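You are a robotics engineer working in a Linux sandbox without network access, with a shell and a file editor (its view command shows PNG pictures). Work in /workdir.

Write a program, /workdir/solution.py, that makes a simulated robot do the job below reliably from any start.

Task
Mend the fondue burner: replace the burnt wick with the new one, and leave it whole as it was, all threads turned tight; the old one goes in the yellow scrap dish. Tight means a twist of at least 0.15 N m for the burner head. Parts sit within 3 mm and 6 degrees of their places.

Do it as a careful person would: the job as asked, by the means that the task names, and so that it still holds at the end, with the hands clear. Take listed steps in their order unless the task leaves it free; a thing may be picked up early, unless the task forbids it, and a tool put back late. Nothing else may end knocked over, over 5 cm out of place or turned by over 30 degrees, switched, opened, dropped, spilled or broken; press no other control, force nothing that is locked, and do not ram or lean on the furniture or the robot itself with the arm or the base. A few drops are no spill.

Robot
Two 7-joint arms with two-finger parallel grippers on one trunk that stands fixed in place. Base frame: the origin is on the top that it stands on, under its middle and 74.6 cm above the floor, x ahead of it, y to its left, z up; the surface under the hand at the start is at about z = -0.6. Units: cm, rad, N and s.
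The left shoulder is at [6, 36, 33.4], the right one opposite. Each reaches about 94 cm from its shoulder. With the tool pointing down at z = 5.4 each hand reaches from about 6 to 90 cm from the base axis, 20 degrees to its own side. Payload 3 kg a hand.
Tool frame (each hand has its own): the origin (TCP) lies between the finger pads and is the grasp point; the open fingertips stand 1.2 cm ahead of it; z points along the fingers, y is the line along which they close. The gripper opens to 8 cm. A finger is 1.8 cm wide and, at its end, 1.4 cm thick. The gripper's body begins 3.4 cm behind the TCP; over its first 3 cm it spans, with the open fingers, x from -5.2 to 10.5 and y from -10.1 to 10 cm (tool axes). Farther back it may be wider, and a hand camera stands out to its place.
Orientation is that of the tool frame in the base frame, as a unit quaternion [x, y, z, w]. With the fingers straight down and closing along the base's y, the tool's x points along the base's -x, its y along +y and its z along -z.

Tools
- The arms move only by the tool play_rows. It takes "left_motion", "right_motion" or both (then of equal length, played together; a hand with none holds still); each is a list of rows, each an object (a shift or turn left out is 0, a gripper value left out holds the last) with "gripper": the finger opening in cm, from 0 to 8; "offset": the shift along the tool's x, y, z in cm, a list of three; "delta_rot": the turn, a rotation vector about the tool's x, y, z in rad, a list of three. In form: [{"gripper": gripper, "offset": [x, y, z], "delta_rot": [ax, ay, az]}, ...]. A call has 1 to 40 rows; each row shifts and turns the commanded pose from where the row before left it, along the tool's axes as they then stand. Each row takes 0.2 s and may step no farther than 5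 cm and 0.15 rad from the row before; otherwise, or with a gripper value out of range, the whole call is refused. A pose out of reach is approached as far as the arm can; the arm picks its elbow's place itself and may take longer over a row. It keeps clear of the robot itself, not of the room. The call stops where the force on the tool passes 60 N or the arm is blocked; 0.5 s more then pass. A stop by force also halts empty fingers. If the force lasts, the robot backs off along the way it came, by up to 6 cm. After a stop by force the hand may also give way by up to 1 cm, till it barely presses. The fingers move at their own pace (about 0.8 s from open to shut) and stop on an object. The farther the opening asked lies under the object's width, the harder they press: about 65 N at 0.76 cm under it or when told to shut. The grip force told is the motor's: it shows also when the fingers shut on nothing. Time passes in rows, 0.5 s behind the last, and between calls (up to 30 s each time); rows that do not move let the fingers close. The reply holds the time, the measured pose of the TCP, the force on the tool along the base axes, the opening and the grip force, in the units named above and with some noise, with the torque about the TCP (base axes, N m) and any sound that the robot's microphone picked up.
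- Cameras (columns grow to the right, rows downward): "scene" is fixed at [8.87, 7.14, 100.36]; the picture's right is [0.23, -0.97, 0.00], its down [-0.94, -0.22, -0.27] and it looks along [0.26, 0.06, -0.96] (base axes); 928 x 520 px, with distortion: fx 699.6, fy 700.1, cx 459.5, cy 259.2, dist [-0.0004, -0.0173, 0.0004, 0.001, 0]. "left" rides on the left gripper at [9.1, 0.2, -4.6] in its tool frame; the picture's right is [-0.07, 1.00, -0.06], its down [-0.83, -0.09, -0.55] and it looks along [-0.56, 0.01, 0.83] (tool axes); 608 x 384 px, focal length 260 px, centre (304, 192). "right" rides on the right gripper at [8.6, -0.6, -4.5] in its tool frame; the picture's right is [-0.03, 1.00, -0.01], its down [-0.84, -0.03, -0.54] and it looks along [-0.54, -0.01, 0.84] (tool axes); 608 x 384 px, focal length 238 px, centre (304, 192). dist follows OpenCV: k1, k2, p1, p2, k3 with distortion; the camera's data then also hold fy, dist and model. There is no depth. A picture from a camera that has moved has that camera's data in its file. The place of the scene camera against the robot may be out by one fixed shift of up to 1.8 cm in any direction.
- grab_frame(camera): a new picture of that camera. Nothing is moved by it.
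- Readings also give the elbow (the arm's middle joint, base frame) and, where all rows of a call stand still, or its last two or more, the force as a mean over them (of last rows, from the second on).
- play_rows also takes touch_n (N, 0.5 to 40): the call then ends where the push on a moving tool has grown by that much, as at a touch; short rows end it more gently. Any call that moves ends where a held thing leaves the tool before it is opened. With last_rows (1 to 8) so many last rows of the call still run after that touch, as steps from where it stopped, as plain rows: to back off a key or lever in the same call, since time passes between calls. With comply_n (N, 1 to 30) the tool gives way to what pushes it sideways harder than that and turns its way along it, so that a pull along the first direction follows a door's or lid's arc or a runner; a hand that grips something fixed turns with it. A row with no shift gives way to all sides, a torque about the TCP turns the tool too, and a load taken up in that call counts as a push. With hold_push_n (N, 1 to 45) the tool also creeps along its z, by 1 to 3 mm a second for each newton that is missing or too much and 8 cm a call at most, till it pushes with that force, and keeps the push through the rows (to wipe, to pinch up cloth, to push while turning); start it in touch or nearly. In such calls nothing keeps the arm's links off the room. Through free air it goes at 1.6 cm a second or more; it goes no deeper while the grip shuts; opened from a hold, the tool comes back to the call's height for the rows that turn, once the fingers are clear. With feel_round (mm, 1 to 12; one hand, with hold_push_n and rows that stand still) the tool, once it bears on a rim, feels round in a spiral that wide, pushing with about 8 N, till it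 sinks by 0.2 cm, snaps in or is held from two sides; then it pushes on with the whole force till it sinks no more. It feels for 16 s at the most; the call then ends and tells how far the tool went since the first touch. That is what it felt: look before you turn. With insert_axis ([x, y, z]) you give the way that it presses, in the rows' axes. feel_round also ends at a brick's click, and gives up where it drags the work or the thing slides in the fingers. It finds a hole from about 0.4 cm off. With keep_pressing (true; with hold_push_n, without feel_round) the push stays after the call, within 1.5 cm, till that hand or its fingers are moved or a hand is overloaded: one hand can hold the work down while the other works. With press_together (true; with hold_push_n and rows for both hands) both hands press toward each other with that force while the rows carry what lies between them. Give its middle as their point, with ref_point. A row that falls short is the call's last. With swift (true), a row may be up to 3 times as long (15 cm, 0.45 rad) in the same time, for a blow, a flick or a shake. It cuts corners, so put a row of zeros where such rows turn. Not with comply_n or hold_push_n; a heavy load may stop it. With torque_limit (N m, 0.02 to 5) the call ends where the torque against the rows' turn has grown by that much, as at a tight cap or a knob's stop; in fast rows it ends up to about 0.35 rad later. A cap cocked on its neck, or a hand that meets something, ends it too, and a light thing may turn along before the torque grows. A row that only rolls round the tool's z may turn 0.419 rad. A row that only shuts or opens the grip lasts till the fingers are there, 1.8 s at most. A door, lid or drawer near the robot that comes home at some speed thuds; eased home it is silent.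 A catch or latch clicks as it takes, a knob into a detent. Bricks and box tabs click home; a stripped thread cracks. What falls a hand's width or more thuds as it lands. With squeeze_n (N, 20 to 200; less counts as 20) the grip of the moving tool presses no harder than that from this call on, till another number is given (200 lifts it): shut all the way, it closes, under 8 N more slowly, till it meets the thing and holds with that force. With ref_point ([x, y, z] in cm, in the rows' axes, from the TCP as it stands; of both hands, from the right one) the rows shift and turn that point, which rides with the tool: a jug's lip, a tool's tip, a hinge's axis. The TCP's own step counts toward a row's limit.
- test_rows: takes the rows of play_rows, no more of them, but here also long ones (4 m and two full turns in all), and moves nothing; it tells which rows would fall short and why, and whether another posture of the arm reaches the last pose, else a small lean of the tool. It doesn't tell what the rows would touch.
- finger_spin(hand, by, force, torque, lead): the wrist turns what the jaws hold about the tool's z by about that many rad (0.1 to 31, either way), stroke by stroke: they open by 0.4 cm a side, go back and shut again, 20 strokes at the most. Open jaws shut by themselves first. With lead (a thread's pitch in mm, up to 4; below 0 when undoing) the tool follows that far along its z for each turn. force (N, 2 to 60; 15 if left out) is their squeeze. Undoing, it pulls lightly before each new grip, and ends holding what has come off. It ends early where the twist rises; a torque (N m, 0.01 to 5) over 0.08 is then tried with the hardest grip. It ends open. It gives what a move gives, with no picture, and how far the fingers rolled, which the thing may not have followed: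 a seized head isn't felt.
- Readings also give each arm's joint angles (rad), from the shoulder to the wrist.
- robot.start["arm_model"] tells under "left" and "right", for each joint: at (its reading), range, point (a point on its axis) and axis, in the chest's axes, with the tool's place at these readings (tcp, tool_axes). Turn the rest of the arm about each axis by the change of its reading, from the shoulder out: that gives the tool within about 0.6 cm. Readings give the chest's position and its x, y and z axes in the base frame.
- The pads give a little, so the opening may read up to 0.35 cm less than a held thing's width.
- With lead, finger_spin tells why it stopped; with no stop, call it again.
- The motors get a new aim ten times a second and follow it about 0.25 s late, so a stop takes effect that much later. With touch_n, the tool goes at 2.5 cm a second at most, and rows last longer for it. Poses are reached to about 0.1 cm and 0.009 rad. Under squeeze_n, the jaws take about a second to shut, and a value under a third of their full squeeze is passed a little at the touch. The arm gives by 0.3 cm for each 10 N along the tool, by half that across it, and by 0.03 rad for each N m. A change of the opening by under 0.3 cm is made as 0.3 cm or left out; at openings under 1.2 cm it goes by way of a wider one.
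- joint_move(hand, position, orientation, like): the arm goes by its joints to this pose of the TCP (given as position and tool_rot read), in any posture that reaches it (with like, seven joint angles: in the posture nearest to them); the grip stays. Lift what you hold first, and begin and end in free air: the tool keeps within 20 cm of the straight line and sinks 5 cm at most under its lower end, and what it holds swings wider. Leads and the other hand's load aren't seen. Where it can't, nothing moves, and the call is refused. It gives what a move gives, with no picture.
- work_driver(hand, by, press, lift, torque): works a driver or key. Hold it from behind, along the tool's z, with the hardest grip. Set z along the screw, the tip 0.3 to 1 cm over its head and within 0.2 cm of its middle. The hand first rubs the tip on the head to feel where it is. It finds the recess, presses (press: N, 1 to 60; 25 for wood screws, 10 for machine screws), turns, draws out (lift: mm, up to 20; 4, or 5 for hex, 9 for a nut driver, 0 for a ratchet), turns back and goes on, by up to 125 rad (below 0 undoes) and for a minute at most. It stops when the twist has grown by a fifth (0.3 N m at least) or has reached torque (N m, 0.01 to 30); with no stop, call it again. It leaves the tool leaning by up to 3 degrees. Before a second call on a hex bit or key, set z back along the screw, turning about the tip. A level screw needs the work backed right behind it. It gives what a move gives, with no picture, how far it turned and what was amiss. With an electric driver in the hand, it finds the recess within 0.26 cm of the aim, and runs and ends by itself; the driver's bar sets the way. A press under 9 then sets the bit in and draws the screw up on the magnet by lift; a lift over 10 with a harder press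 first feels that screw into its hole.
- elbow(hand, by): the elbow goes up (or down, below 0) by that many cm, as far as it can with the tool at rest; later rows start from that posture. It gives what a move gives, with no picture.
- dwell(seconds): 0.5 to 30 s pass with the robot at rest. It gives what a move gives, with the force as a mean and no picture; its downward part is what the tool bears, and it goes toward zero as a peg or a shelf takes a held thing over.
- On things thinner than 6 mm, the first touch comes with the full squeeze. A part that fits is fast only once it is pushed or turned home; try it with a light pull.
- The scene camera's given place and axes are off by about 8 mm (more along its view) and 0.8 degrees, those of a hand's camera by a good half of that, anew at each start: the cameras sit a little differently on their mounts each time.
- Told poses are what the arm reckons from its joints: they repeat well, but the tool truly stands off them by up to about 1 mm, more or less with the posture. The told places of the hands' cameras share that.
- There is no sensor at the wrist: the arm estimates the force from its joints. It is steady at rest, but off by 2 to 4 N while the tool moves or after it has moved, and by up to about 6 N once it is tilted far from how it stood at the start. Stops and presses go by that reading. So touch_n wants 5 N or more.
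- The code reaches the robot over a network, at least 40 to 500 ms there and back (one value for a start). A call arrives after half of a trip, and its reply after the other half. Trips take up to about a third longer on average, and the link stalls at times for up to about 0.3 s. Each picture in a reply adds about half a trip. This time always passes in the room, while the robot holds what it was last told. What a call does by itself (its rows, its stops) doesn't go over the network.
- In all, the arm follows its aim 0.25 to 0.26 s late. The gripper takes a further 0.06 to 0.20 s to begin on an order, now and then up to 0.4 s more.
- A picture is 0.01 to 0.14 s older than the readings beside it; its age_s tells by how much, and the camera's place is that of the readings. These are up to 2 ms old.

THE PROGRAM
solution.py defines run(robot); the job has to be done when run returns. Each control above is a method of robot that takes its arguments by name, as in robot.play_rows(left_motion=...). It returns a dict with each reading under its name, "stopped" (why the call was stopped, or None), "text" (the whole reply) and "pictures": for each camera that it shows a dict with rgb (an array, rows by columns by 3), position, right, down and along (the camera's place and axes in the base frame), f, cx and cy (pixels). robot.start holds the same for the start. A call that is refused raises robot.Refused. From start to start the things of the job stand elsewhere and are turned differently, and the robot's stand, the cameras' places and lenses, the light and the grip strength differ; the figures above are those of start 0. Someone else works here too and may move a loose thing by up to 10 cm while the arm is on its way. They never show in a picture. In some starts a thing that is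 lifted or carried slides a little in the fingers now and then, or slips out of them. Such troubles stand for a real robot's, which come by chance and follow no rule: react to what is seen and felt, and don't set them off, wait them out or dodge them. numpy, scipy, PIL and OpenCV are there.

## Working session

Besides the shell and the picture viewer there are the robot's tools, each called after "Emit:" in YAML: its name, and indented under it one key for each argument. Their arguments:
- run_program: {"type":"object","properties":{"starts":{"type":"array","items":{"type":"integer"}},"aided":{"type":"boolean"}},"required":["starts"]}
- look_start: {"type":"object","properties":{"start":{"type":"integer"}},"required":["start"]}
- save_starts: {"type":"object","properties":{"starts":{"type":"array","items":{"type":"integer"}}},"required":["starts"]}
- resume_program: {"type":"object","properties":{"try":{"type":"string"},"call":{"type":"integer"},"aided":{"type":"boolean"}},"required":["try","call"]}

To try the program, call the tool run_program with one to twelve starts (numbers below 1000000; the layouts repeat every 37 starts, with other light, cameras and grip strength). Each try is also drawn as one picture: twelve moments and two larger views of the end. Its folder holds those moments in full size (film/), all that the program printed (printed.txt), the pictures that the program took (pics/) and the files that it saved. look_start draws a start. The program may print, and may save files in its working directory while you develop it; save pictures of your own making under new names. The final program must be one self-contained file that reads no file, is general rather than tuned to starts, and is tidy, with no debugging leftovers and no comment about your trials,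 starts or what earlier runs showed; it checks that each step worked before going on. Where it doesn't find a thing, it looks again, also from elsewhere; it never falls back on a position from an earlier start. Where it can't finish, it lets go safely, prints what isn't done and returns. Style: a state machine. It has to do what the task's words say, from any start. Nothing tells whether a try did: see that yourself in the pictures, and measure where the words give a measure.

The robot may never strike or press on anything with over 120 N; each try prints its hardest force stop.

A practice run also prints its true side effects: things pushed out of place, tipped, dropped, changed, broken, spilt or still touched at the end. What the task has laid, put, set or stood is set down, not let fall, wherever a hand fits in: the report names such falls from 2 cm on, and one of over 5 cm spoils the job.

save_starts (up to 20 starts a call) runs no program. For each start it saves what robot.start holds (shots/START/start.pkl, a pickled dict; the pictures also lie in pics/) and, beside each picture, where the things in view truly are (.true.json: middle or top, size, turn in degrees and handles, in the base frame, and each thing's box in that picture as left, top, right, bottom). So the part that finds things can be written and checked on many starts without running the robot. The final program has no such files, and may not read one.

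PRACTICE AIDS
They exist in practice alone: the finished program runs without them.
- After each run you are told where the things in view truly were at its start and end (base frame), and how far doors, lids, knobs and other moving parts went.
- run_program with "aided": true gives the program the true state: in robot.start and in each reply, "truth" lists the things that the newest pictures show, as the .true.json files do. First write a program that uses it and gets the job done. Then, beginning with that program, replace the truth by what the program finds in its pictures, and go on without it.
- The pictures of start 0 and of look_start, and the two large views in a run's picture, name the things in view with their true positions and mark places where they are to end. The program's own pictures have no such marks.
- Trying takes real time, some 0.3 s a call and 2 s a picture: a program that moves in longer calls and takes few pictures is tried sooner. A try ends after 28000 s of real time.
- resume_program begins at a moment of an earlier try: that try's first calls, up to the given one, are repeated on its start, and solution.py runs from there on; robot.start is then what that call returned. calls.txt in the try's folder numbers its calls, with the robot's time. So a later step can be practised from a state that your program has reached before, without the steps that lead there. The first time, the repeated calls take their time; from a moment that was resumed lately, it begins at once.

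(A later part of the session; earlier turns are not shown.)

Emit:
run_program:
  starts: [535,572,440,477,343,207,208,209]

```text
start 535: the program ran to its end; ended at 1028 s after 598 calls; force stops 0; side effects: none; picture: runs/079_start535/film.png
truly, at the start (base frame, cm): new wick middle [12.3, 24.5, 1.0], turned -163.0 degrees; snuffer middle [31.0, 9.1, 7.6], turned -82.0 degrees; pot support middle [32.2, 9.3, 10.0], turned -82.0 degrees; burner head middle [31.0, 9.1, 5.1], turned -82.0 degrees; yellow scrap dish top [29.2, 27.0, 1.1], turned -172.0 degrees; fondue burner leaflet middle [57.9, 17.5, 12.8], turned -79.0 degrees
truly, at the end (base frame, cm): snuffer middle [31.1, 9.3, 7.6], turned -12.0 degrees; pot support middle [32.2, 9.3, 10.0], turned -82.0 degrees; burner head middle [31.0, 9.2, 5.1], turned 101.0 degrees; burnt wick middle [29.2, 27.1, 2.5], turned -70.0 degrees; yellow scrap dish top [29.2, 27.0, 1.1], turned -172.0 degrees
loosen 30 26 24 27 12
! burner head slipped out of fingers.
tight 37 -0.01 17 14 23 55 60 63
turned -0.01
DONE
calls 599 cpu 95

start 572: the program ran to its end; ended at 630 s after 338 calls; force stops 0; side effects: none; picture: runs/079_start572/film.png
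truly, at the start (base frame, cm): new wick middle [13.3, 24.5, 1.6], turned -157.0 degrees; snuffer middle [31.0, 9.1, 7.6], turned -82.0 degrees; pot support middle [32.2, 9.3, 10.0], turned -82.0 degrees; burner head middle [31.0, 9.1, 5.1], turned -82.0 degrees; yellow scrap dish top [29.2, 27.0, 1.1], turned -172.0 degrees; fondue burner leaflet middle [57.9, 17.5, 12.8], turned -79.0 degrees; scrap dish middle [29.2, 27.0, 1.7], turned 8.0 degrees; burner stand middle [31.0, 9.1, 5.6], turned -82.0 degrees; green work board middle [31.0, 9.1, 0.1], turned -82.0 degrees
truly, at the end (base frame, cm): new wick middle [22.1, -0.2, 2.2], turned 165.0 degrees; snuffer middle [26.9, -4.5, 2.1], turned -90.0 degrees; pot support middle [35.9, -13.4, 1.3], turned -30.0 degrees; burner head middle [36.4, -1.1, 2.6], turned -131.0 degrees; burnt wick middle [29.3, 27.2, 2.5], turned -71.0 degrees; yellow scrap dish top [29.2, 27.1, 1.1], turned -172.0 degrees; burner stand middle [31.1, 9.2, 5.6], turned -82.0 degrees; green work board middle [31.0, 9.2, 0.1], turned -82.0 degrees; scrap dish middle [29.2, 27.1, 1.7], turned 8.0 degrees; fondue burner leaflet middle [57.9, 17.5, 12.8], turned -79.0 degrees
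! pot support slipped out of fingers.
loosen 52 54 37 14 5 8
! right hand did not get to where it was sent: stopped in row 5 (right hand): arm was blocked (arm near robot's 
! right hand did not get to where it was sent: out of reach.
! right hand did not get to where it was sent: out of reach.
! right hand did not get to where it was sent: out of reach.
! right hand did not get to where it was sent: out of reach.
! right hand did not get to where it was sent: out of reach.
! right hand did not get to where it was sent: out of reach.
! right hand did not get to where it was sent: out of reach.
! right hand did not get to where it was sent: out of reach.
! right hand did not get to where it was sent: out of reach.
While getting clear: the right hand did not get to where it was sent: out of reach.
Not done: put the new wick in; screw the burner head on; tighten the burner head; put the snuffer back; put the pot support back; turn the burner back to how it stood; look the work over; take the hands away.
calls 339 cpu 56

start 440: the program ran to its end; ended at 1135 s after 527 calls; force stops 0; side effects: none; picture: runs/079_start440/film.png
truly, at the start (base frame, cm): new wick middle [13.1, 23.3, 0.5], turned -141.0 degrees; snuffer middle [24.6, 4.6, 6.9], turned -103.0 degrees; pot support middle [25.6, 4.3, 9.2], turned -103.0 degrees; burner head middle [24.6, 4.6, 4.5], turned -103.0 degrees; yellow scrap dish top [31.2, 27.6, 0.7], turned -99.0 degrees; fondue burner leaflet middle [53.1, 7.1, 12.4], turned -98.0 degrees; scrap dish middle [31.2, 27.6, 1.3], turned 81.0 degrees
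truly, at the end (base frame, cm): snuffer middle [23.5, 5.8, 6.9], turned -75.0 degrees; pot support middle [24.7, 5.5, 9.2], turned -103.0 degrees; burner head middle [23.6, 5.8, 4.5], turned -75.0 degrees; burnt wick middle [31.3, 27.6, 2.1], turned -91.0 degrees; yellow scrap dish top [31.2, 27.6, 0.7], turned -99.0 degrees
loosen 49 59 62 33 19 -2
tight 29 -0.02 26 30 26 31 54 65
turned -0.74
DONE
calls 528 cpu 122

start 477: the program ran to its end; ended at 921 s after 510 calls; force stops 0; side effects: none; picture: runs/079_start477/film.png
truly, at the start (base frame, cm): new wick middle [13.0, 23.5, 0.5], turned -141.0 degrees; snuffer middle [24.6, 4.6, 6.9], turned -103.0 degrees; pot support middle [25.6, 4.4, 9.2], turned -103.0 degrees; burner head middle [24.6, 4.6, 4.5], turned -103.0 degrees; yellow scrap dish top [31.2, 27.7, 0.7], turned -99.0 degrees; fondue burner leaflet middle [53.1, 7.1, 12.4], turned -98.0 degrees; scrap dish middle [31.2, 27.7, 1.3], turned 81.0 degrees
truly, at the end (base frame, cm): snuffer middle [24.6, 5.0, 6.9], turned -111.0 degrees; pot support middle [25.6, 4.5, 9.2], turned -111.0 degrees; burner head middle [24.6, 4.9, 4.5], turned -133.0 degrees; burnt wick middle [31.2, 27.7, 2.1], turned -90.0 degrees; yellow scrap dish top [31.2, 27.6, 0.7], turned -99.0 degrees
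loosen 45 43 22 18 11
tight 35 -0.1 12 25 39 41 58 71
turned -0.15
DONE
calls 511 cpu 107

start 343: the program ran to its end; ended at 1061 s after 530 calls; force stops 0; side effects: none; picture: runs/079_start343/film.png
truly, at the start (base frame, cm): new wick middle [16.6, 25.3, 2.5], turned 141.0 degrees; snuffer middle [23.1, 5.6, 7.8], turned -98.0 degrees; pot support middle [24.2, 5.5, 10.0], turned -98.0 degrees; burner head middle [23.1, 5.6, 5.4], turned -98.0 degrees; yellow scrap dish top [30.1, 29.1, 1.5], turned -96.0 degrees; fondue burner leaflet middle [52.9, 15.6, 13.2], turned -101.0 degrees; scrap dish middle [30.1, 29.1, 2.1], turned 84.0 degrees; burner stand middle [23.1, 5.6, 5.8], turned -98.0 degrees; green work board middle [23.1, 5.6, 0.5], turned -98.0 degrees
truly, at the end (base frame, cm): snuffer middle [23.1, 5.6, 7.8], turned -10.0 degrees; pot support middle [24.3, 5.4, 10.0], turned -100.0 degrees; burner head middle [23.2, 5.6, 5.4], turned 144.0 degrees; burnt wick middle [30.3, 29.0, 2.9], turned -90.0 degrees; yellow scrap dish top [30.1, 29.1, 1.5], turned -96.0 degrees
loosen 33 7 8 -4 5
tight 27 -0.11 50 59 56 53 60 68
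turned -0.03
DONE
calls 531 cpu 115

start 207: the program ran to its end; ended at 952 s after 450 calls; force stops 0; side effects: none; picture: runs/079_start207/film.png
truly, at the start (base frame, cm): new wick middle [16.2, 19.3, 1.3], turned 40.0 degrees; snuffer middle [33.7, 6.8, 8.0], turned -82.0 degrees; pot support middle [34.9, 7.0, 10.4], turned -82.0 degrees; burner head middle [33.7, 6.8, 5.5], turned -82.0 degrees; yellow scrap dish top [29.4, 28.0, 1.5], turned -77.0 degrees; fondue burner leaflet middle [59.4, 23.7, 13.1], turned -84.0 degrees; burner stand middle [33.7, 6.8, 6.0], turned -82.0 degrees; scrap dish middle [29.4, 28.0, 2.1], turned 103.0 degrees; green work board middle [33.7, 6.8, 0.5], turned -82.0 degrees
truly, at the end (base frame, cm): snuffer middle [33.8, 6.9, 8.0], turned -107.0 degrees; pot support middle [34.9, 7.1, 10.4], turned -82.0 degrees; burner head middle [33.8, 6.9, 5.5], turned 74.0 degrees; burnt wick middle [29.2, 28.3, 2.9], turned -70.0 degrees; yellow scrap dish top [29.4, 28.0, 1.5], turned -77.0 degrees
loosen 30 22 15 12 5
! new wick does not go down onto its seat.
tight 23 -0.01 35 35 36 35 61 71
turned -0.0
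DONE
calls 451 cpu 66

start 208: the program ran to its end; ended at 796 s after 453 calls; force stops 0; side effects: none; picture: runs/079_start208/film.png
truly, at the start (base frame, cm): new wick middle [29.4, 19.6, 1.7], turned 65.0 degrees; snuffer middle [34.9, 1.1, 6.9], turned -94.0 degrees; pot support middle [36.0, 1.0, 9.2], turned -94.0 degrees; burner head middle [34.9, 1.1, 4.6], turned -94.0 degrees; yellow scrap dish top [39.2, 22.6, 0.8], turned 147.0 degrees; scrap dish middle [39.2, 22.6, 1.5], turned -33.0 degrees; fondue burner leaflet middle [63.4, 12.9, 12.4], turned -95.0 degrees; burner stand middle [34.9, 1.1, 5.0], turned -94.0 degrees; green work board middle [34.9, 1.1, -0.2], turned -94.0 degrees
truly, at the end (base frame, cm): snuffer middle [35.0, 1.0, 6.9], turned -76.0 degrees; pot support middle [36.0, 0.9, 9.2], turned -95.0 degrees; burner head middle [34.9, 1.1, 4.6], turned 98.0 degrees; burnt wick middle [39.2, 22.4, 2.1], turned -49.0 degrees; yellow scrap dish top [39.2, 22.6, 0.8], turned 147.0 degrees
loosen 32 25 5 0 -5
tight 28 0.04 7 17 14 24 52 77
turned -0.03
DONE
calls 454 cpu 84

start 209: the program ran to its end; ended at 1070 s after 517 calls; force stops 0; side effects: none; picture: runs/079_start209/film.png
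truly, at the start (base frame, cm): new wick middle [28.2, 27.3, 2.2], turned -121.0 degrees; snuffer middle [32.7, 4.5, 7.8], turned -99.0 degrees; pot support middle [33.8, 4.3, 10.2], turned -99.0 degrees; burner head middle [32.7, 4.5, 5.3], turned -99.0 degrees; yellow scrap dish top [38.2, 28.5, 1.1], turned -92.0 degrees; fondue burner leaflet middle [62.6, 12.1, 12.8], turned -99.0 degrees; burner stand middle [32.7, 4.5, 5.7], turned -99.0 degrees; green work board middle [32.7, 4.5, 0.1], turned -99.0 degrees; scrap dish middle [38.2, 28.5, 1.8], turned 88.0 degrees
truly, at the end (base frame, cm): snuffer middle [32.8, 4.6, 7.8], turned -81.0 degrees; pot support middle [34.0, 4.5, 10.2], turned -98.0 degrees; burner head middle [32.9, 4.6, 5.3], turned 22.0 degrees; burnt wick middle [38.2, 28.4, 2.6], turned -70.0 degrees; yellow scrap dish top [38.2, 28.5, 1.1], turned -92.0 degrees
! snuffer slipped out of fingers.
loosen 32 17 3 0 -4
! there is no room for right hand there.
tight 26 -0.11 36 36 47 56 61 70
turned 0.01
DONE
calls 518 cpu 97
```

```bash
cd /workdir && cat runs/079_start572/printed.txt | head -40; ls runs/079_start572; tail -60 runs/079_start572/calls.txt | cut -c1-260
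```

```text
! pot support slipped out of fingers.
loosen 52 54 37 14 5 8
! right hand did not get to where it was sent: stopped in row 5 (right hand): arm was blocked (arm near robot's 
! right hand did not get to where it was sent: out of reach.
! right hand did not get to where it was sent: out of reach.
! right hand did not get to where it was sent: out of reach.
! right hand did not get to where it was sent: out of reach.
! right hand did not get to where it was sent: out of reach.
! right hand did not get to where it was sent: out of reach.
! right hand did not get to where it was sent: out of reach.
! right hand did not get to where it was sent: out of reach.
! right hand did not get to where it was sent: out of reach.
While getting clear: the right hand did not get to where it was sent: out of reach.
Not done: put the new wick in; screw the burner head on; tighten the burner head; put the snuffer back; put the pot support back; turn the burner back to how it stood; look the work over; take the hands away.
calls 339 cpu 56
calls.txt
film
film.png
log.pkl
pics
printed.txt
solution.py
279 529.5 s test_rows
280 530.8 s play_rows
281 531.4 s test_rows
282 540.6 s play_rows
283 542.8 s play_rows
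284 543.1 s grab_frame
285 544.5 s test_rows
286 544.7 s test_rows
287 545.0 s test_rows
288 545.2 s test_rows
289 545.5 s test_rows
290 545.7 s test_rows
291 546.0 s test_rows
292 546.2 s test_rows
293 546.5 s test_rows
294 546.8 s test_rows
295 547.0 s test_rows
296 547.4 s test_rows
297 550.9 s play_rows
298 553.2 s play_rows
299 556.4 s play_rows
300 558.2 s play_rows
301 563.5 s play_rows
302 564.5 s test_rows
303 565.1 s test_rows
304 570.6 s play_rows
305 570.9 s grab_frame
306 572.1 s test_rows
307 573.7 s play_rows
308 575.8 s play_rows
309 579.3 s play_rows
310 580.6 s play_rows
311 582.8 s play_rows
312 585.2 s play_rows
313 588.8 s play_rows
314 590.8 s play_rows
315 593.4 s play_rows
316 596.6 s play_rows
317 598.3 s play_rows
318 600.5 s play_rows
319 602.9 s play_rows
320 604.6 s play_rows
321 606.5 s play_rows
322 608.3 s play_rows
323 610.0 s play_rows
324 611.6 s play_rows
325 613.3 s play_rows
326 615.0 s play_rows
327 616.2 s play_rows
328 617.4 s play_rows
329 618.5 s play_rows
330 620.0 s play_rows
331 621.2 s play_rows
332 622.3 s play_rows
333 623.5 s play_rows
334 624.8 s play_rows
335 626.0 s play_rows
336 627.3 s play_rows
337 628.5 s play_rows
338 629.7 s play_rows
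```

View /workdir/runs/079_start572/film.png

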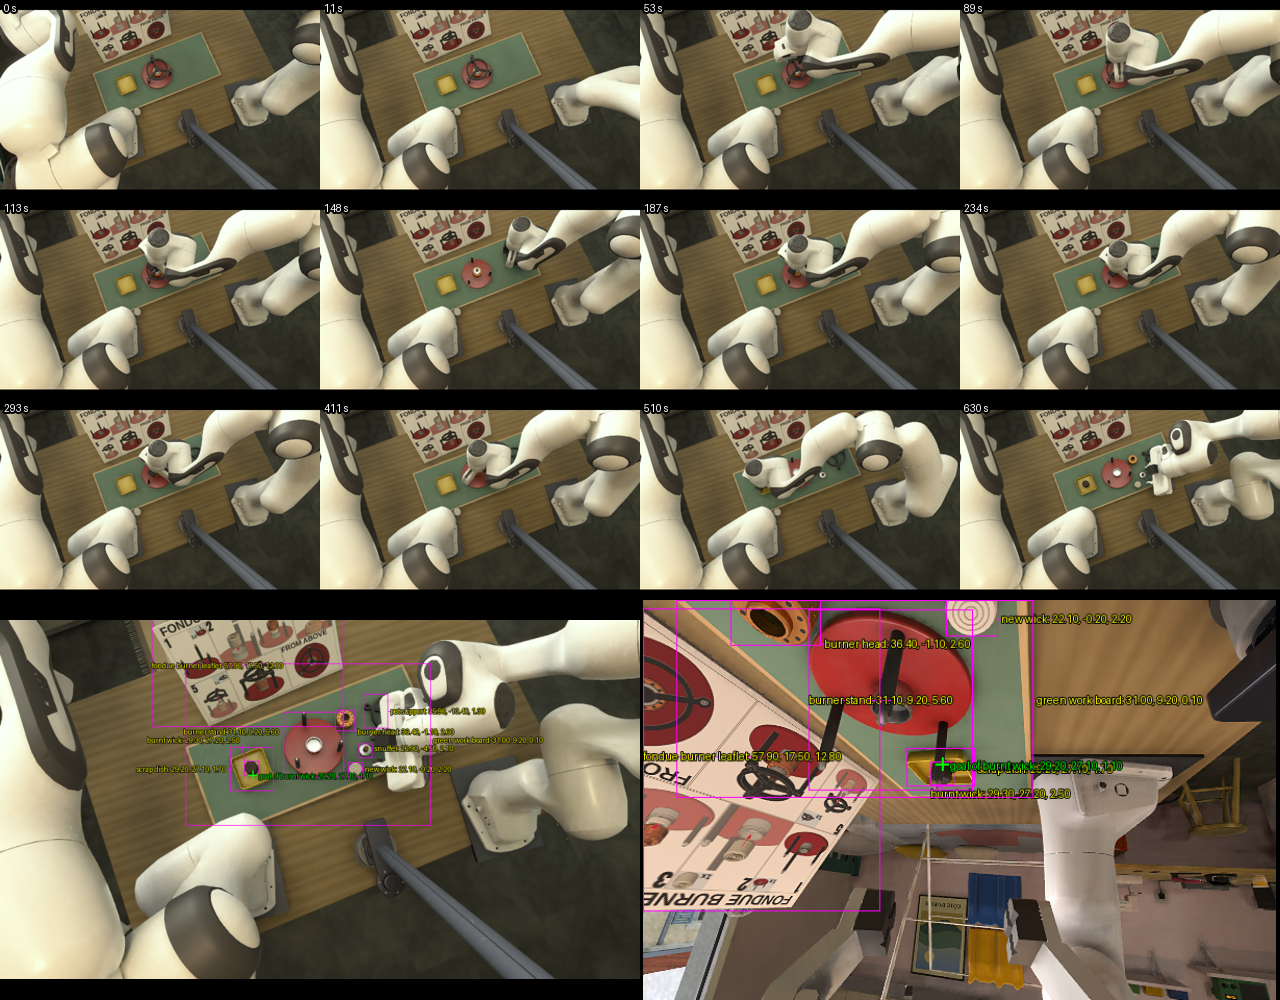

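```bash
cd /workdir && cat src/e_arm.py; cat dev/moves.py; cat dev/tail.py
```

```text
# ---------------------------------------------------------------- the arms

OVERHEAD = 44.0
ROWS_PER_CALL = 40
ARM_GIVE = 0.02  # cm for each newton along the tool, where the arm is stiffest

# Steps per row of 0.2 s.
BRISK, STEADY, GENTLE, CREEP = 3.5, 1.8, 0.4, 0.1
SINKING, AMONG_THINGS = 1.0, 15.0  # under this height the hand comes down so slowly that a stop by force is soft


def pointing_down(yaw, lean=0.0):
    """Tool axes with the camera facing along yaw. A positive lean tips the hand away from its camera."""
    return turn(yaw * UP) @ np.diag([-1.0, 1.0, -1.0]) @ turn([0, lean, 0])


class Arm:
    """One arm, with what it holds. It keeps the held thing's place in `things` up to date."""

    def __init__(self, robot, side, things):
        self.robot, self.side, self.things = robot, side, things
        self.outward = 1 if side == "left" else -1
        self.shoulder = np.add(robot.start["chest position"], robot.start["arm_model"][side]["point"][0])
        self.camera_error = np.zeros(7)
        self.calibrated = False
        self.held = None
        self.held_pose = None  # in the tool frame
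        self.held_width = 0.0
        self.read(robot.start)

    def read(self, reply):
        def reading(name):
            return np.asarray(reply[f"{self.side}_{name}"], float)

        self.pose = pose(reading("position"), Rotation.from_quat(reading("tool_rot")).as_matrix())
        self.aim = self.pose
        self.width, self.joints = float(reading("width")), reading("joint angles")
        self.push, self.twist = (-reading(name) @ self.pose[:3, 2] for name in ("ft_force", "wrist_torque"))
        self.stopped = reply["stopped"] or ""
        if self.held:
            self.hold(self.held, self.held_pose)
            if self.width < self.held_width - 0.6 or "left the tool" in self.stopped:
                lost, self.held = self.held, None
                raise Mishap(f"the {lost} slipped out of the fingers")

    def hold(self, name, held_pose):
        self.held, self.held_pose = name, held_pose
        self.things[name] = self.things[name]._replace(pose=self.pose @ held_pose)

    def easy_yaw(self, point):
        """The yaw that leaves the wrist in the middle of its range."""
        return bearing(point - self.shoulder) - 0.8 * self.outward

    def wind_up(self, tool):
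        return wrap(bearing(tool[:3, 1]) - np.pi / 2 - self.easy_yaw(tool[:3, 3]))

    def way(self, goals, step, twist=0.14, sink=SINKING):
        """Poses from the present aim through the goals, swinging round the shoulder and keeping the wrist in range."""
        poses, by_joint = [self.aim], self.outward * (self.joints[6] + 0.8)
        wound = by_joint + wrap(self.wind_up(self.aim) - by_joint)
        for end in goals:
            start = poses[-1]
            near, far = start[:3, 3] - self.shoulder, end[:3, 3] - self.shoulder
            sweep = wrap(bearing(far) - bearing(near))
            winding = wrap(self.wind_up(end) - wound)
            if abs(wound + winding) > max(abs(wound), np.pi) + 0.3:
                winding = self.wind_up(end) - wound
            spin, wound = sweep + winding, wound + winding
            lean = rotvec_of(start[:3, :3].T @ turn(-spin * UP) @ end[:3, :3])
            stretch = turn(-sweep * UP) @ far - near
            length = np.hypot(np.linalg.norm(stretch), sweep * np.linalg.norm([near[:2], far[:2]], axis=1).max())
            descent = -stretch[2] * (end[2, 3] < AMONG_THINGS)
            count = int(max(length / step, descent / sink, (abs(spin) + np.linalg.norm(lean)) / twist)) + 1
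            poses += [pose(self.shoulder + turn(share * sweep * UP) @ (near + share * stretch),
                           turn(share * spin * UP) @ start[:3, :3] @ turn(share * lean))
                      for share in np.arange(1, count + 1) / count]
        return poses[1:]

    def rows_to(self, poses):
        steps = [inverse(before) @ after for before, after in zip([self.aim, *poses], poses)]
        return [{"offset": step[:3, 3].tolist(), "delta_rot": rotvec_of(step[:3, :3]).tolist()} for step in steps]

    def can_reach(self, *goals):
        rows = self.rows_to(self.way(goals, step=15, twist=0.6, sink=15))
        return "fall short" not in self.robot.test_rows(**{f"{self.side}_motion": rows})["text"]

    def play(self, rows, aim=None, **options):
        """Play rows that should end at the aim. The aim is kept, drawn a little toward the reading, unless missed."""
        self.read(self.robot.play_rows(**{f"{self.side}_motion": rows}, **options))
        if aim is not None and not self.stopped and self.is_at(aim):
            error = inverse(aim) @ self.pose
            self.aim = aim @ pose(0.2 * error[:3, 3], turn(0.2 * rotvec_of(error[:3, :3])))

    def is_at(self, goal):
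        distance, angle = apart(goal, self.pose)
        return distance < 0.3 and angle < 0.03

    def follow(self, poses, **options):
        for first in range(0, len(poses), ROWS_PER_CALL):
            stretch = poses[first:first + ROWS_PER_CALL]
            self.play(self.rows_to(stretch), stretch[-1], **options)
            if self.stopped or not self.is_at(stretch[-1]):
                break

    def move(self, *goals, step=STEADY):
        """Go through free air. If that fails, come back the same way."""
        poses = [self.aim, *self.way(goals, step), goals[-1]]
        self.follow(poses[1:])
        if not self.stopped and not self.is_at(goals[-1]) and apart(goals[-1], self.pose)[0] < 2:
            self.follow(self.way(goals[-1:], step) + [goals[-1]])
        if self.stopped or apart(goals[-1], self.pose)[0] > 0.6:
            trouble = self.stopped or "out of reach"
            got_to = np.argmin([np.dot(apart(each, self.pose), (1, 15)) for each in poses])
            self.follow(self.way(poses[:got_to][::-1], step))
            raise Mishap(f"the {self.side} hand did not get to where it was sent: {trouble}")

    def feel_to(self, goal, slow_for=1.2):
        """Go toward a pose till the tool bears on something. Tells whether it did."""
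        distance = apart(goal, self.aim)[0]
        early = shifted(goal, (self.aim[:3, 3] - goal[:3, 3]) * min(1, slow_for / max(distance, 0.01)))
        for end, step, touch in ((early, GENTLE, 8), (goal, CREEP, 6)):
            self.follow(self.way([end], step), touch_n=touch)
            if "robot's body" in self.stopped:
                raise NoRoom(f"the {self.side} arm comes too close to the robot")
        return bool(self.stopped)

    def bear(self, push):
        """Press along the tool on what it touches, or ease off, to about this push."""
        for _ in range(4):
            if abs(push - self.push) > 5:
                self.play([{"offset": [0, 0, ARM_GIVE * (push - self.push) / 4]}] * 4 + [{}] * 3)

    def twist_at_rest(self):
        """The reading wanders, so take its mean over a while."""
        twists = []
        for _ in range(8):
            self.read(self.robot.dwell(seconds=1.5))
            twists.append(self.twist)
        return np.mean(twists)

    def roll(self, angle, lead=0.0, twist=0.12):
        """Turn about the tool's z, clockwise if positive, following a thread of this lead."""
        count = int(abs(angle) / twist) + 1
        row = {"offset": [0, 0, lead * angle / (2 * np.pi) / count], "delta_rot": [0, 0, angle / count]}
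        self.play([row] * count)
        if self.stopped:
            raise Mishap(f"the turn was {self.stopped}")

    def feel_round(self):
        """Feel in a spiral for the way in, where the held part has come down on a rim."""
        self.play([{}] * 3, hold_push_n=10, feel_round=3)
        self.bear(3)

    def spin(self, **how):
        self.read(self.robot.finger_spin(hand=self.side, **how))

    def open(self, width):
        self.held = None
        if abs(width - self.width) > 0.3:
            self.play([{"gripper": float(min(width, 8))}, {}], self.aim)

    def shut(self, squeeze):
        self.play([{"gripper": 0}, {}], self.aim, squeeze_n=squeeze)
        self.held_width = self.width

    def is_contorted(self):
        return abs(self.joints[2]) > 1.0

    def straighten(self):
        """Rows let the shoulder's joints drift against each other. Set them straight again, with the tool at rest."""
        point, orientation = self.aim[:3, 3], Rotation.from_matrix(self.aim[:3, :3]).as_quat()
        swung, wound = bearing(point - self.shoulder), self.wind_up(self.aim)
        straight = [-self.outward * swung, 0, 0, 2.1, 0, 1.1, self.outward * wound - 0.8]
        elbow_out = self.joints[0] > straight[0] + 0.65
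        if elbow_out or self.is_contorted():
            with suppress(self.robot.Refused):
                self.read(self.robot.joint_move(hand=self.side, position=point.tolist(),
                                                orientation=orientation.tolist(), like=straight))

    def fly_to(self, point, lean=0.0):
        """Go up, above all that stands on the table, and across."""
        for stop in (self.aim, pose(point, pointing_down(self.easy_yaw(point), lean))):
            stretched_by = max(flat_distance(stop[:3, 3], self.shoulder) - 70, 0)
            self.move(at_height(stop, OVERHEAD - 1.5 * stretched_by), step=BRISK)
            self.straighten()

    def withdraw(self):
        self.fly_to(self.shoulder + 38 * heading(0.55 * self.outward))

    def look(self):
        picture = self.robot.grab_frame(camera=self.side)["pictures"][self.side]
        return View(picture, self.camera_error, [Body(fingers(self.width), self.pose)])


import pickle,sys,numpy as np
from scipy.spatial.transform import Rotation as R
log=pickle.load(open(f'/workdir/runs/{sys.argv[1]}/log.pkl','rb')); a,b=map(int,sys.argv[2].split(',')); t=0
for i,(n,k,r) in enumerate(log):
    if not a<=i<=b or isinstance(r,str) or n=='start': continue
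    if n=='test_rows': t+=1; continue
    if n=='grab_frame': print(i,'grab'); continue
    h=k.get('hand') or ('left' if 'left_motion' in k else 'right'); z=R.from_quat(r[h+'_tool_rot']).as_matrix()[:,2]
    print(i,f'({t} tests)' if t else '',r[h+'_position'],'tilt %.2f toward %.0f'%(np.arccos(-z[2].clip(-1,1)),np.degrees(np.arctan2(-z[1],-z[0]))),'w',r[h+'_width'],'j5-7',r[h+'_joint angles'][4:],(r['stopped'] or '')[:70],[l[:90] for l in r['text'].split('\n') if 'leant' in l or 'reach' in l] or ''); t=0


# ======================= development wrapper (never part of the final file)
import pickle as _pk, time as _tm, traceback as _tb, sys as _sys
_real_run = run
_print = print
def print(*a, **k):
    t = ' '.join(map(str, a))
    if t.startswith('Trying to'): t = '! ' + t.split(': ', 1)[1].replace('the ', '')[:110]
    _print('DONE' if t.startswith('The new wick is in') else t, **k)
class _Log:
    def __init__(s, robot):
        s._r = robot; s.start = robot.start; s.Refused = robot.Refused; s.log = [('start', {}, robot.start)]
    def __getattr__(s, name):
        def call(**k):
            try: rep = getattr(s._r, name)(**k)
            except s._r.Refused as e:
                s.log.append((name, k, str(e))); raise
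            s.log.append((name, k, rep)); return rep
        return call
def run(robot):
    r = _Log(robot); t0 = _tm.process_time()
    try: _real_run(r)
    except Exception: print(_tb.format_exc()[-900:])
    finally:
        print('calls', len(r.log), 'cpu', round(_tm.process_time() - t0))
        _pk.dump(r.log, open('log.pkl', 'wb'))
```

```bash
cd /workdir && sed -n 1,330p src/f_handling.py
```

```text
# ---------------------------------------------------------------- handling

LOOK_FROM, HOVER, ABOVE_SEAT = 14.0, 4.0, 3.2
STROKE = 2.4
HOLD_LIGHTLY, HOLD_DOWN, HOLD_HARD = 22, 32, 50  # pushes that keep the loose stand from turning with the head
RUNS_FREELY = 0.35  # N m; a free thread reads less than this
STUCK_FROM = 8  # a pull well over the weight of any one part
BETWEEN_THE_ARMS = np.array([34.0, 0.0, 0.0])
YAWS = np.arange(0, 2 * np.pi, np.pi / 18)
LEANS = np.arange(-0.9, 1.1, 0.15)

# The axis of a held thing, in the tool frame, that is easiest to stand upright: the camera's side leans least far.
HANDIEST_AXIS = turn([0, -0.15, 0]) @ -UP

# From where a hand's camera is calibrated on the burner: outward turn of the wrist, lean, and distance of the TCP.
CALIBRATION_VIEWS = ((0.0, 0.3, 25), (1.4, 0.3, 19), (0.5, 0.3, 12), (-0.8, 0.0, 12), (-1.4, 0.0, 18))


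def grasps_by_spokes(kind, body):
    """Take the pot support by a spoke: best upright, deep, and with the camera over its far side."""
    return [(yaw + 10 * abs(lean) + 14 * raised,
             pose(apply(body.matrix @ frame, kind.grip + (0.7 * abs(lean) + raised) * UP),
                  (body.pose @ frame)[:3, :3] @ pointing_down(yaw, lean)))
            for frame, yaw, lean, raised in product(all_round(3), (0, np.pi), LEANS[2:-3:2], (0, 0.2, 0.4))]


def grasps_standing(kind, body):
    """Take a round thing by its top, best from straight above."""
    axis = body.pose[:3, 2] * np.sign(body.pose[2, 2])
    grip = body.middle + (kind.grip[2] - kind.shape.height / 2) * body.scale * axis
    return [(4 * abs(lean), pose(grip + 0.3 * abs(lean) * axis, turn(swing(UP, axis)) @ pointing_down(yaw, lean)))
            for yaw, lean in product(YAWS + yaw_of(body.pose), LEANS)]


def grasps_lying(kind, body):
    """Take a tumbled thing across its widest part, leaning so that it can be righted; failing that, by its ends."""
    widest = max(kind.shape.solids, key=lambda solid: solid.radius)
    grasps = []
    for quarter, skew, lean in product(range(4), (0, -0.15, 0.15, -0.3, 0.3), LEANS):
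        axes = pointing_down(bearing(body.pose[:3, 2]) + quarter * np.pi / 2 + skew, lean)
        grip = body.middle if quarter % 2 else apply(body.matrix, (widest.low + widest.high) / 2 * UP)
        handiness = body.pose[:3, 2] @ axes @ HANDIEST_AXIS
        handiness = abs(handiness) if kind.two_way else handiness
        cost = 4 * abs(skew) + abs(lean) + 3 * (quarter % 2) - 7 * min(handiness, 0.6)
        grasps.append((cost, backed_off(pose(grip, axes), 0.4)))
        if quarter % 2 and kind.two_way:
            grasps.append((cost + 2, pose(grip + 1.6 * UP, axes)))
    return grasps


class Handler:
    """Looks for things, picks them up and puts them down, with one arm at work and the other out of the way."""

    def __init__(self, robot):
        self.robot = robot
        self.place = Workplace()
        self.arms = [Arm(robot, side, self.place.things) for side in ("left", "right")]
        self.arm = None
        self.last_choice = None  # an arm and a tool pose
        self.shunned = []  # the choices after which the present step went wrong
        self.collar_height = np.inf  # where the fingers held the head while it was tight

    @property
    def held(self):
        return self.arm and self.arm.held

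    # ---- choosing an arm

    def other_shoulder(self, arm):
        return self.arms[arm is self.arms[0]].shoulder

    def ease(self, arm, points):
        """How far inside the region in which an arm works freely, with its tool pointing down, each point lies."""
        points, board = np.asarray(points), self.place.board
        radius = flat_distance(points, arm.shoulder)
        ease = np.minimum(radius - 34, 75 - radius)
        if apply(inverse(board), arm.shoulder)[0] > self.place.board_half[0]:
            # It stands in line with the leaflet, which its shoulder would brush if it swung far round.
            ease = np.minimum(ease, 20 * ((points - arm.shoulder) @ board[:3, 1] / radius - 0.45))
        return ease

    def use(self, arm):
        if arm is not self.arm or arm.is_contorted():
            self.withdraw()
            self.arm = arm
            arm.fly_to(self.place.things[STAND].position)
        if not arm.calibrated:
            self.calibrate()

    def use_arm_for(self, *points):
        def fitness(arm):
            mishaps = sum(arm is who for who, _ in self.shunned)
            return min(self.ease(arm, points).min(), 3) + 1.5 * (arm is self.arm) + 0.2 * arm.calibrated - mishaps

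        if not self.held:
            self.use(max(self.arms, key=fitness))

    def withdraw(self):
        if self.arm:
            for tool in self.way_out(self.arm.aim):
                self.travel(at_height(tool, OVERHEAD))
            self.arm.withdraw()
            self.arm = None

    def calibrate(self):
        """Find the camera's error, and the burner's place and size, from several pictures of the burner."""
        arm, place = self.arm, self.place
        first = not any(each.calibrated for each in self.arms)
        middle, views = place.body(STAND).middle, []
        for wind_up, lean, distance in CALIBRATION_VIEWS:
            axes = pointing_down(arm.easy_yaw(middle) + arm.outward * wind_up, lean)
            arm.move(backed_off(pose(middle, axes), distance), step=BRISK)
            views.append(self.look())
        spread = spreads((1, 1, 0.8 if first else 0.1), (0, 0, 0.1), size=0.04 * first,
                         camera=(0.5, 0.5, 0.5, 0.012, 0.012, 0.012, 0.004))
        sightings = place.sightings(STAND, views[0], middle, 2 * TILE)
        guesses = sightings[1:3] + [body._replace(pose=pose(body.position, axes)) for body in sightings[:1]
                                    for axes in place.ways_to_rest(STAND, middle, fallen=False)]
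        matches = [fit(views, guess, [], spread, ((24, 11), *FROM_AFAR, FROM_AFAR[-1])) for guess in guesses]
        match = max(matches, key=lambda each: each.score, default=None)
        if not match or match.score < FITS_WELL:
            raise Mishap("the pictures of the burner do not agree")
        place.things[STAND], arm.camera_error, arm.calibrated = match.body, match.camera_error, True
        if first:
            for view in views:
                view.camera = view.camera.corrected(match.camera_error)
            place.measure_board(views)
            place.measure_leaflet(views)

    # ---- planning

    def gaps(self, tool, jaws, obstacles):
        """How far the hand's body and the fingers stay from the things round them and from the ground."""
        obstacles = obstacles[flat_distance(obstacles, tool[:3, 3]) < 25]
        bodies = Body(PALM, tool), Body(jaws, tool)
        lowest = [points[points[:, 2] < points[:, 2].min() + 1.5] for points in (body.points for body in bodies)]
        return [min(body.gap_to(obstacles), np.min(points[:, 2] - self.place.level(points)))
                for body, points in zip(bodies, lowest)]

    def wrist_gap(self, tool):
        """How far the wrist stays from the burner. It comes low where the hand leans."""
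        return Body(WRIST, tool).gap_to(self.place.burner_top())

    def awkwardness(self, tool, jaws, obstacles):
        """What speaks against a tool pose: little room, much turning, an earlier mishap. It is inf without room."""
        arm = self.arm
        if tilt_of(-tool) > 1.1:
            return np.inf
        palm_gap, finger_gap = self.gaps(tool, jaws, obstacles)
        if palm_gap < 0.2 or finger_gap < -0.1:
            return np.inf
        arm_gap = flat_distance(apply(tool, PALM.points), self.other_shoulder(arm)).min()
        forearm = apply(tool, np.outer(np.arange(20, 60, 4), -UP))  # it tends to line up with a leaning hand
        trunk_gap = flat_distance(forearm, np.zeros(3)).min()
        distance, angle = apart(tool, arm.aim)
        return (0.1 * arm.wind_up(tool) ** 2 + (0.6 if distance < 1.5 * HOVER else 0.1) * angle
                - 0.3 * min(palm_gap, 3) - 0.5 * min(finger_gap, 1) - 12 * min(finger_gap, 0.3) - 2 * min(arm_gap, 11)
                - 3 * min(self.wrist_gap(tool), 1) - 0.4 * min(trunk_gap, 16)
                + sum(np.less(apart(tool, failed), (6, 0.6)).all() for _, failed in self.shunned))

    def choose(self, options, to_grasp=None):
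        """Of (cost, tool pose) pairs, the best pose that is clear of all other things and within reach."""
        def jaws(tool):
            return fingers(self.opening_for(to_grasp, tool) if to_grasp else self.arm.width + 1)

        obstacles = self.place.obstacles(but=to_grasp or self.arm.held)
        tools = np.array([tool for _, tool in options])
        costs = np.array([cost + self.awkwardness(tool, jaws(tool), obstacles) for cost, tool in options])
        patience = 50 + 30 * len(self.shunned)
        for _ in range(min(np.isfinite(costs).sum(), patience)):
            best = costs.argmin()
            tool = tools[best]
            if min(self.gaps(backed_off(tool, HOVER), jaws(tool), obstacles)) > 0 and self.can_get_to(tool):
                self.last_choice = self.arm, tool
                return tool
            costs += 0.4 * (np.abs(tools - tool)[:, :3, :3].max((1, 2)) < 0.27)
            costs[best] = np.inf
        raise NoRoom(f"there is no room for the {self.arm.side} hand there")

    def shun_last_choice(self):
        if self.last_choice:
            self.shunned.append(self.last_choice)

    def can_get_to(self, tool):
        """Whether the arm gets to a pose, and away again."""
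        hover = backed_off(tool, HOVER)
        approach = self.way_out(hover) or [backed_off(hover, HOVER)]
        return self.arm.can_reach(*self.way_out(self.arm.aim), *approach, hover, backed_off(tool, -0.5),
                                  hover, *approach)

    def opening_for(self, name, tool):
        if self.place.has_tumbled(name):
            return round(2 * np.abs(apply(inverse(tool), self.place.body(name).points)[:, 1]).max() + 1.1, 1)
        return KINDS[name].opening

    def plan_grasp(self, name):
        kind, body = KINDS[name], self.place.body(name)
        grasps = grasps_by_spokes if kind.period else grasps_lying if self.place.has_tumbled(name) else grasps_standing
        return self.choose(grasps(kind, body), name)

    def upright_at(self, spot, yaw, share=1.0):
        """The tool pose that stands the held thing on a spot, righted by the given share."""
        arm = self.arm
        axes = pointing_down(yaw) @ turn(share * swing(arm.held_pose[:3, 2], -UP))
        body = self.place.things[arm.held]._replace(pose=pose(axes=axes) @ arm.held_pose)
        return body.resting_at(spot).pose @ inverse(arm.held_pose)

    def plan_set_down(self, spots):
        """The pose that stands the held thing on the handiest of some spots, as nearly upright as there is room for."""
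        shares = np.linspace(1, 0, int(tilt_of(-self.arm.held_pose) / 0.15) + 1)
        return self.choose([(0.3 * rank + 10 * (1 - share), self.upright_at(spot, yaw, share))
                            for (rank, spot), yaw, share in product(enumerate(spots), YAWS[::2], shares)])

    def plan_seating(self):
        """The pose that puts the held part on its seat; the pot support, if it can be, the way round that it was."""
        seat = self.place.seated(self.arm.held)
        if self.arm.held == SUPPORT:
            return self.choose([(cost, seat.pose @ frame @ inverse(self.arm.held_pose))
                                for cost, frame in zip((0, 1.5, 1.5), all_round(3))])
        return self.choose([(0, self.upright_at(seat.position, yaw)) for yaw in YAWS + yaw_of(seat.pose)])

    def way_out(self, tool):
        """Close by the other arm a hand is hemmed in: the upright pose by which it comes and goes, if any."""
        shifts = np.linspace(0, 1, 21)[:, None] * (BETWEEN_THE_ARMS - tool[:3, 3]) * (1, 1, 0)
        distances = flat_distance(tool[:3, 3] + shifts, self.other_shoulder(self.arm))
        righting = swing(tool[:3, 2], -UP)
        point = tool[:3, 3] + shifts[np.argmax(distances > 32)] + HOVER * np.linalg.norm(righting) * UP
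        return [pose(point, turn(righting) @ tool[:3, :3])] if distances[0] < 28 else []

    def way_up(self):
        tool = self.arm.aim
        return backed_off(tool, ABOVE_SEAT) if self.way_out(tool) else shifted(tool, ABOVE_SEAT * UP)

    def travel(self, goal):
        """Go to a pose, rising as far as it takes to pass over the burner and all else with what is held."""
        arm, top = self.arm, self.place.burner_top()
        obstacles = np.vstack([self.place.obstacles(arm.held), top])
        moving = [Body(PALM, np.eye(4)), Body(fingers(arm.width), np.eye(4))]
        moving += [self.place.things[arm.held]._replace(pose=arm.held_pose)] if arm.held else []

        def safe_height(tool):
            near = obstacles[flat_distance(obstacles, tool[:3, 3]) < 18]
            for z in np.arange(near[:, 2].max(initial=top[0, 2]) + 8, tool[2, 3] - 1, -1.0):
                raised = at_height(tool, max(z, tool[2, 3]))
                if min(self.wrist_gap(raised), *(body.moved(raised).gap_to(near) for body in moving)) < 1.0:
                    return z + 1
            return tool[2, 3]

        def route(*goals):
            way = [arm.aim, *arm.way(goals, 2.5)]
            heights = ndimage.maximum_filter1d([safe_height(tool) for tool in way], 3)
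            heights = np.minimum(np.maximum.accumulate(heights), np.maximum.accumulate(heights[::-1])[::-1])
            return [*map(at_height, way, heights), goal]

        poses, detour = route(goal), self.way_out(arm.aim) + self.way_out(goal)
        if detour and not arm.can_reach(*poses[::len(poses) // 20 + 1], goal, *self.way_out(goal)):
            poses = route(*detour, goal)
        arm.move(*poses, step=2.6)

    # ---- looking

    def look(self):
        return self.place.tuned(self.arm.look())

    def scene_view(self):
        self.withdraw()
        return self.place.tuned(View(self.robot.grab_frame(camera="scene")["pictures"]["scene"]))

    def look_at(self, point, distance=LOOK_FROM):
        options = [(2 * lean, backed_off(pose(point, pointing_down(yaw, lean)), distance))
                   for yaw, lean in product(YAWS[::2], (0, 0.25, 0.5))]
        self.travel(self.choose(options))
        return self.look()

    def first_views(self):
        """Pictures in which to look for the burner: the scene camera's, then each hand's from high up."""
        self.arm = None
        for arm in self.arms:
            arm.withdraw()
        yield self.scene_view()
        for arm in self.arms:
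            for inward in (0.2, 0.6, 1.0):
                point = arm.shoulder + 45 * heading(-inward * arm.outward)
                arm.fly_to(point, lean=0.4)
                view = arm.look()
                arm.withdraw()
                yield view

    def wide_views(self):
        """Pictures that take in much: the scene camera's, then the hand's from high over the board."""
        yield self.scene_view()
        for along in (0, 0.6, -0.6):
            point = apply(self.place.board, (-4, along * self.place.board_half[1], 0))
            self.use_arm_for(point)
            with suppress(NoRoom):
                yield self.look_at(point, 30)

    def places_to_try(self, name):
        """Where to look for a thing: where it was last, then wherever the wide pictures show its like."""
        place, tried = self.place, []
        if name in place.things:
            yield place.things[name]
        for view in self.wide_views():
            count = len(tried)
            for body in place.sightings(name, place.singled_out(name, view), place.board[:3, 3], 45, fallen=False):
                new = all(flat_distance(body.position, point) > 6 for point in tried)
                if new and len(tried) < count + 2:
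                    tried.append(body.position)
                    yield body

    def look_for(self, name, guess, goal):
        """Look at a place, and move over what shows there. Gives the merit of the match, and the picture."""
        place = self.place
        place.things[name] = guess
        with suppress(NoRoom):
            for _ in range(3):
                top = place.ground(place.things[name].middle, name) + KINDS[name].shape.height * UP
                self.use_arm_for(top, goal)
                view = self.look_at(top, 10 if name == STAND else LOOK_FROM)
                merit = place.spot(name, view)
                if not merit or flat_distance(place.things[name].middle, top) < 4:
                    return merit, view
        return 0, None

    def find(self, name):
        """Bring a hand over a thing, or over the burner that it is part of, and see how it lies. Gives the picture."""
        place, goal = self.place, self.place.goal(name)
        name, doubtful = place.whole_of(name), []
        for guess in self.places_to_try(name):
            merit, view = self.look_for(name, guess, goal)
```

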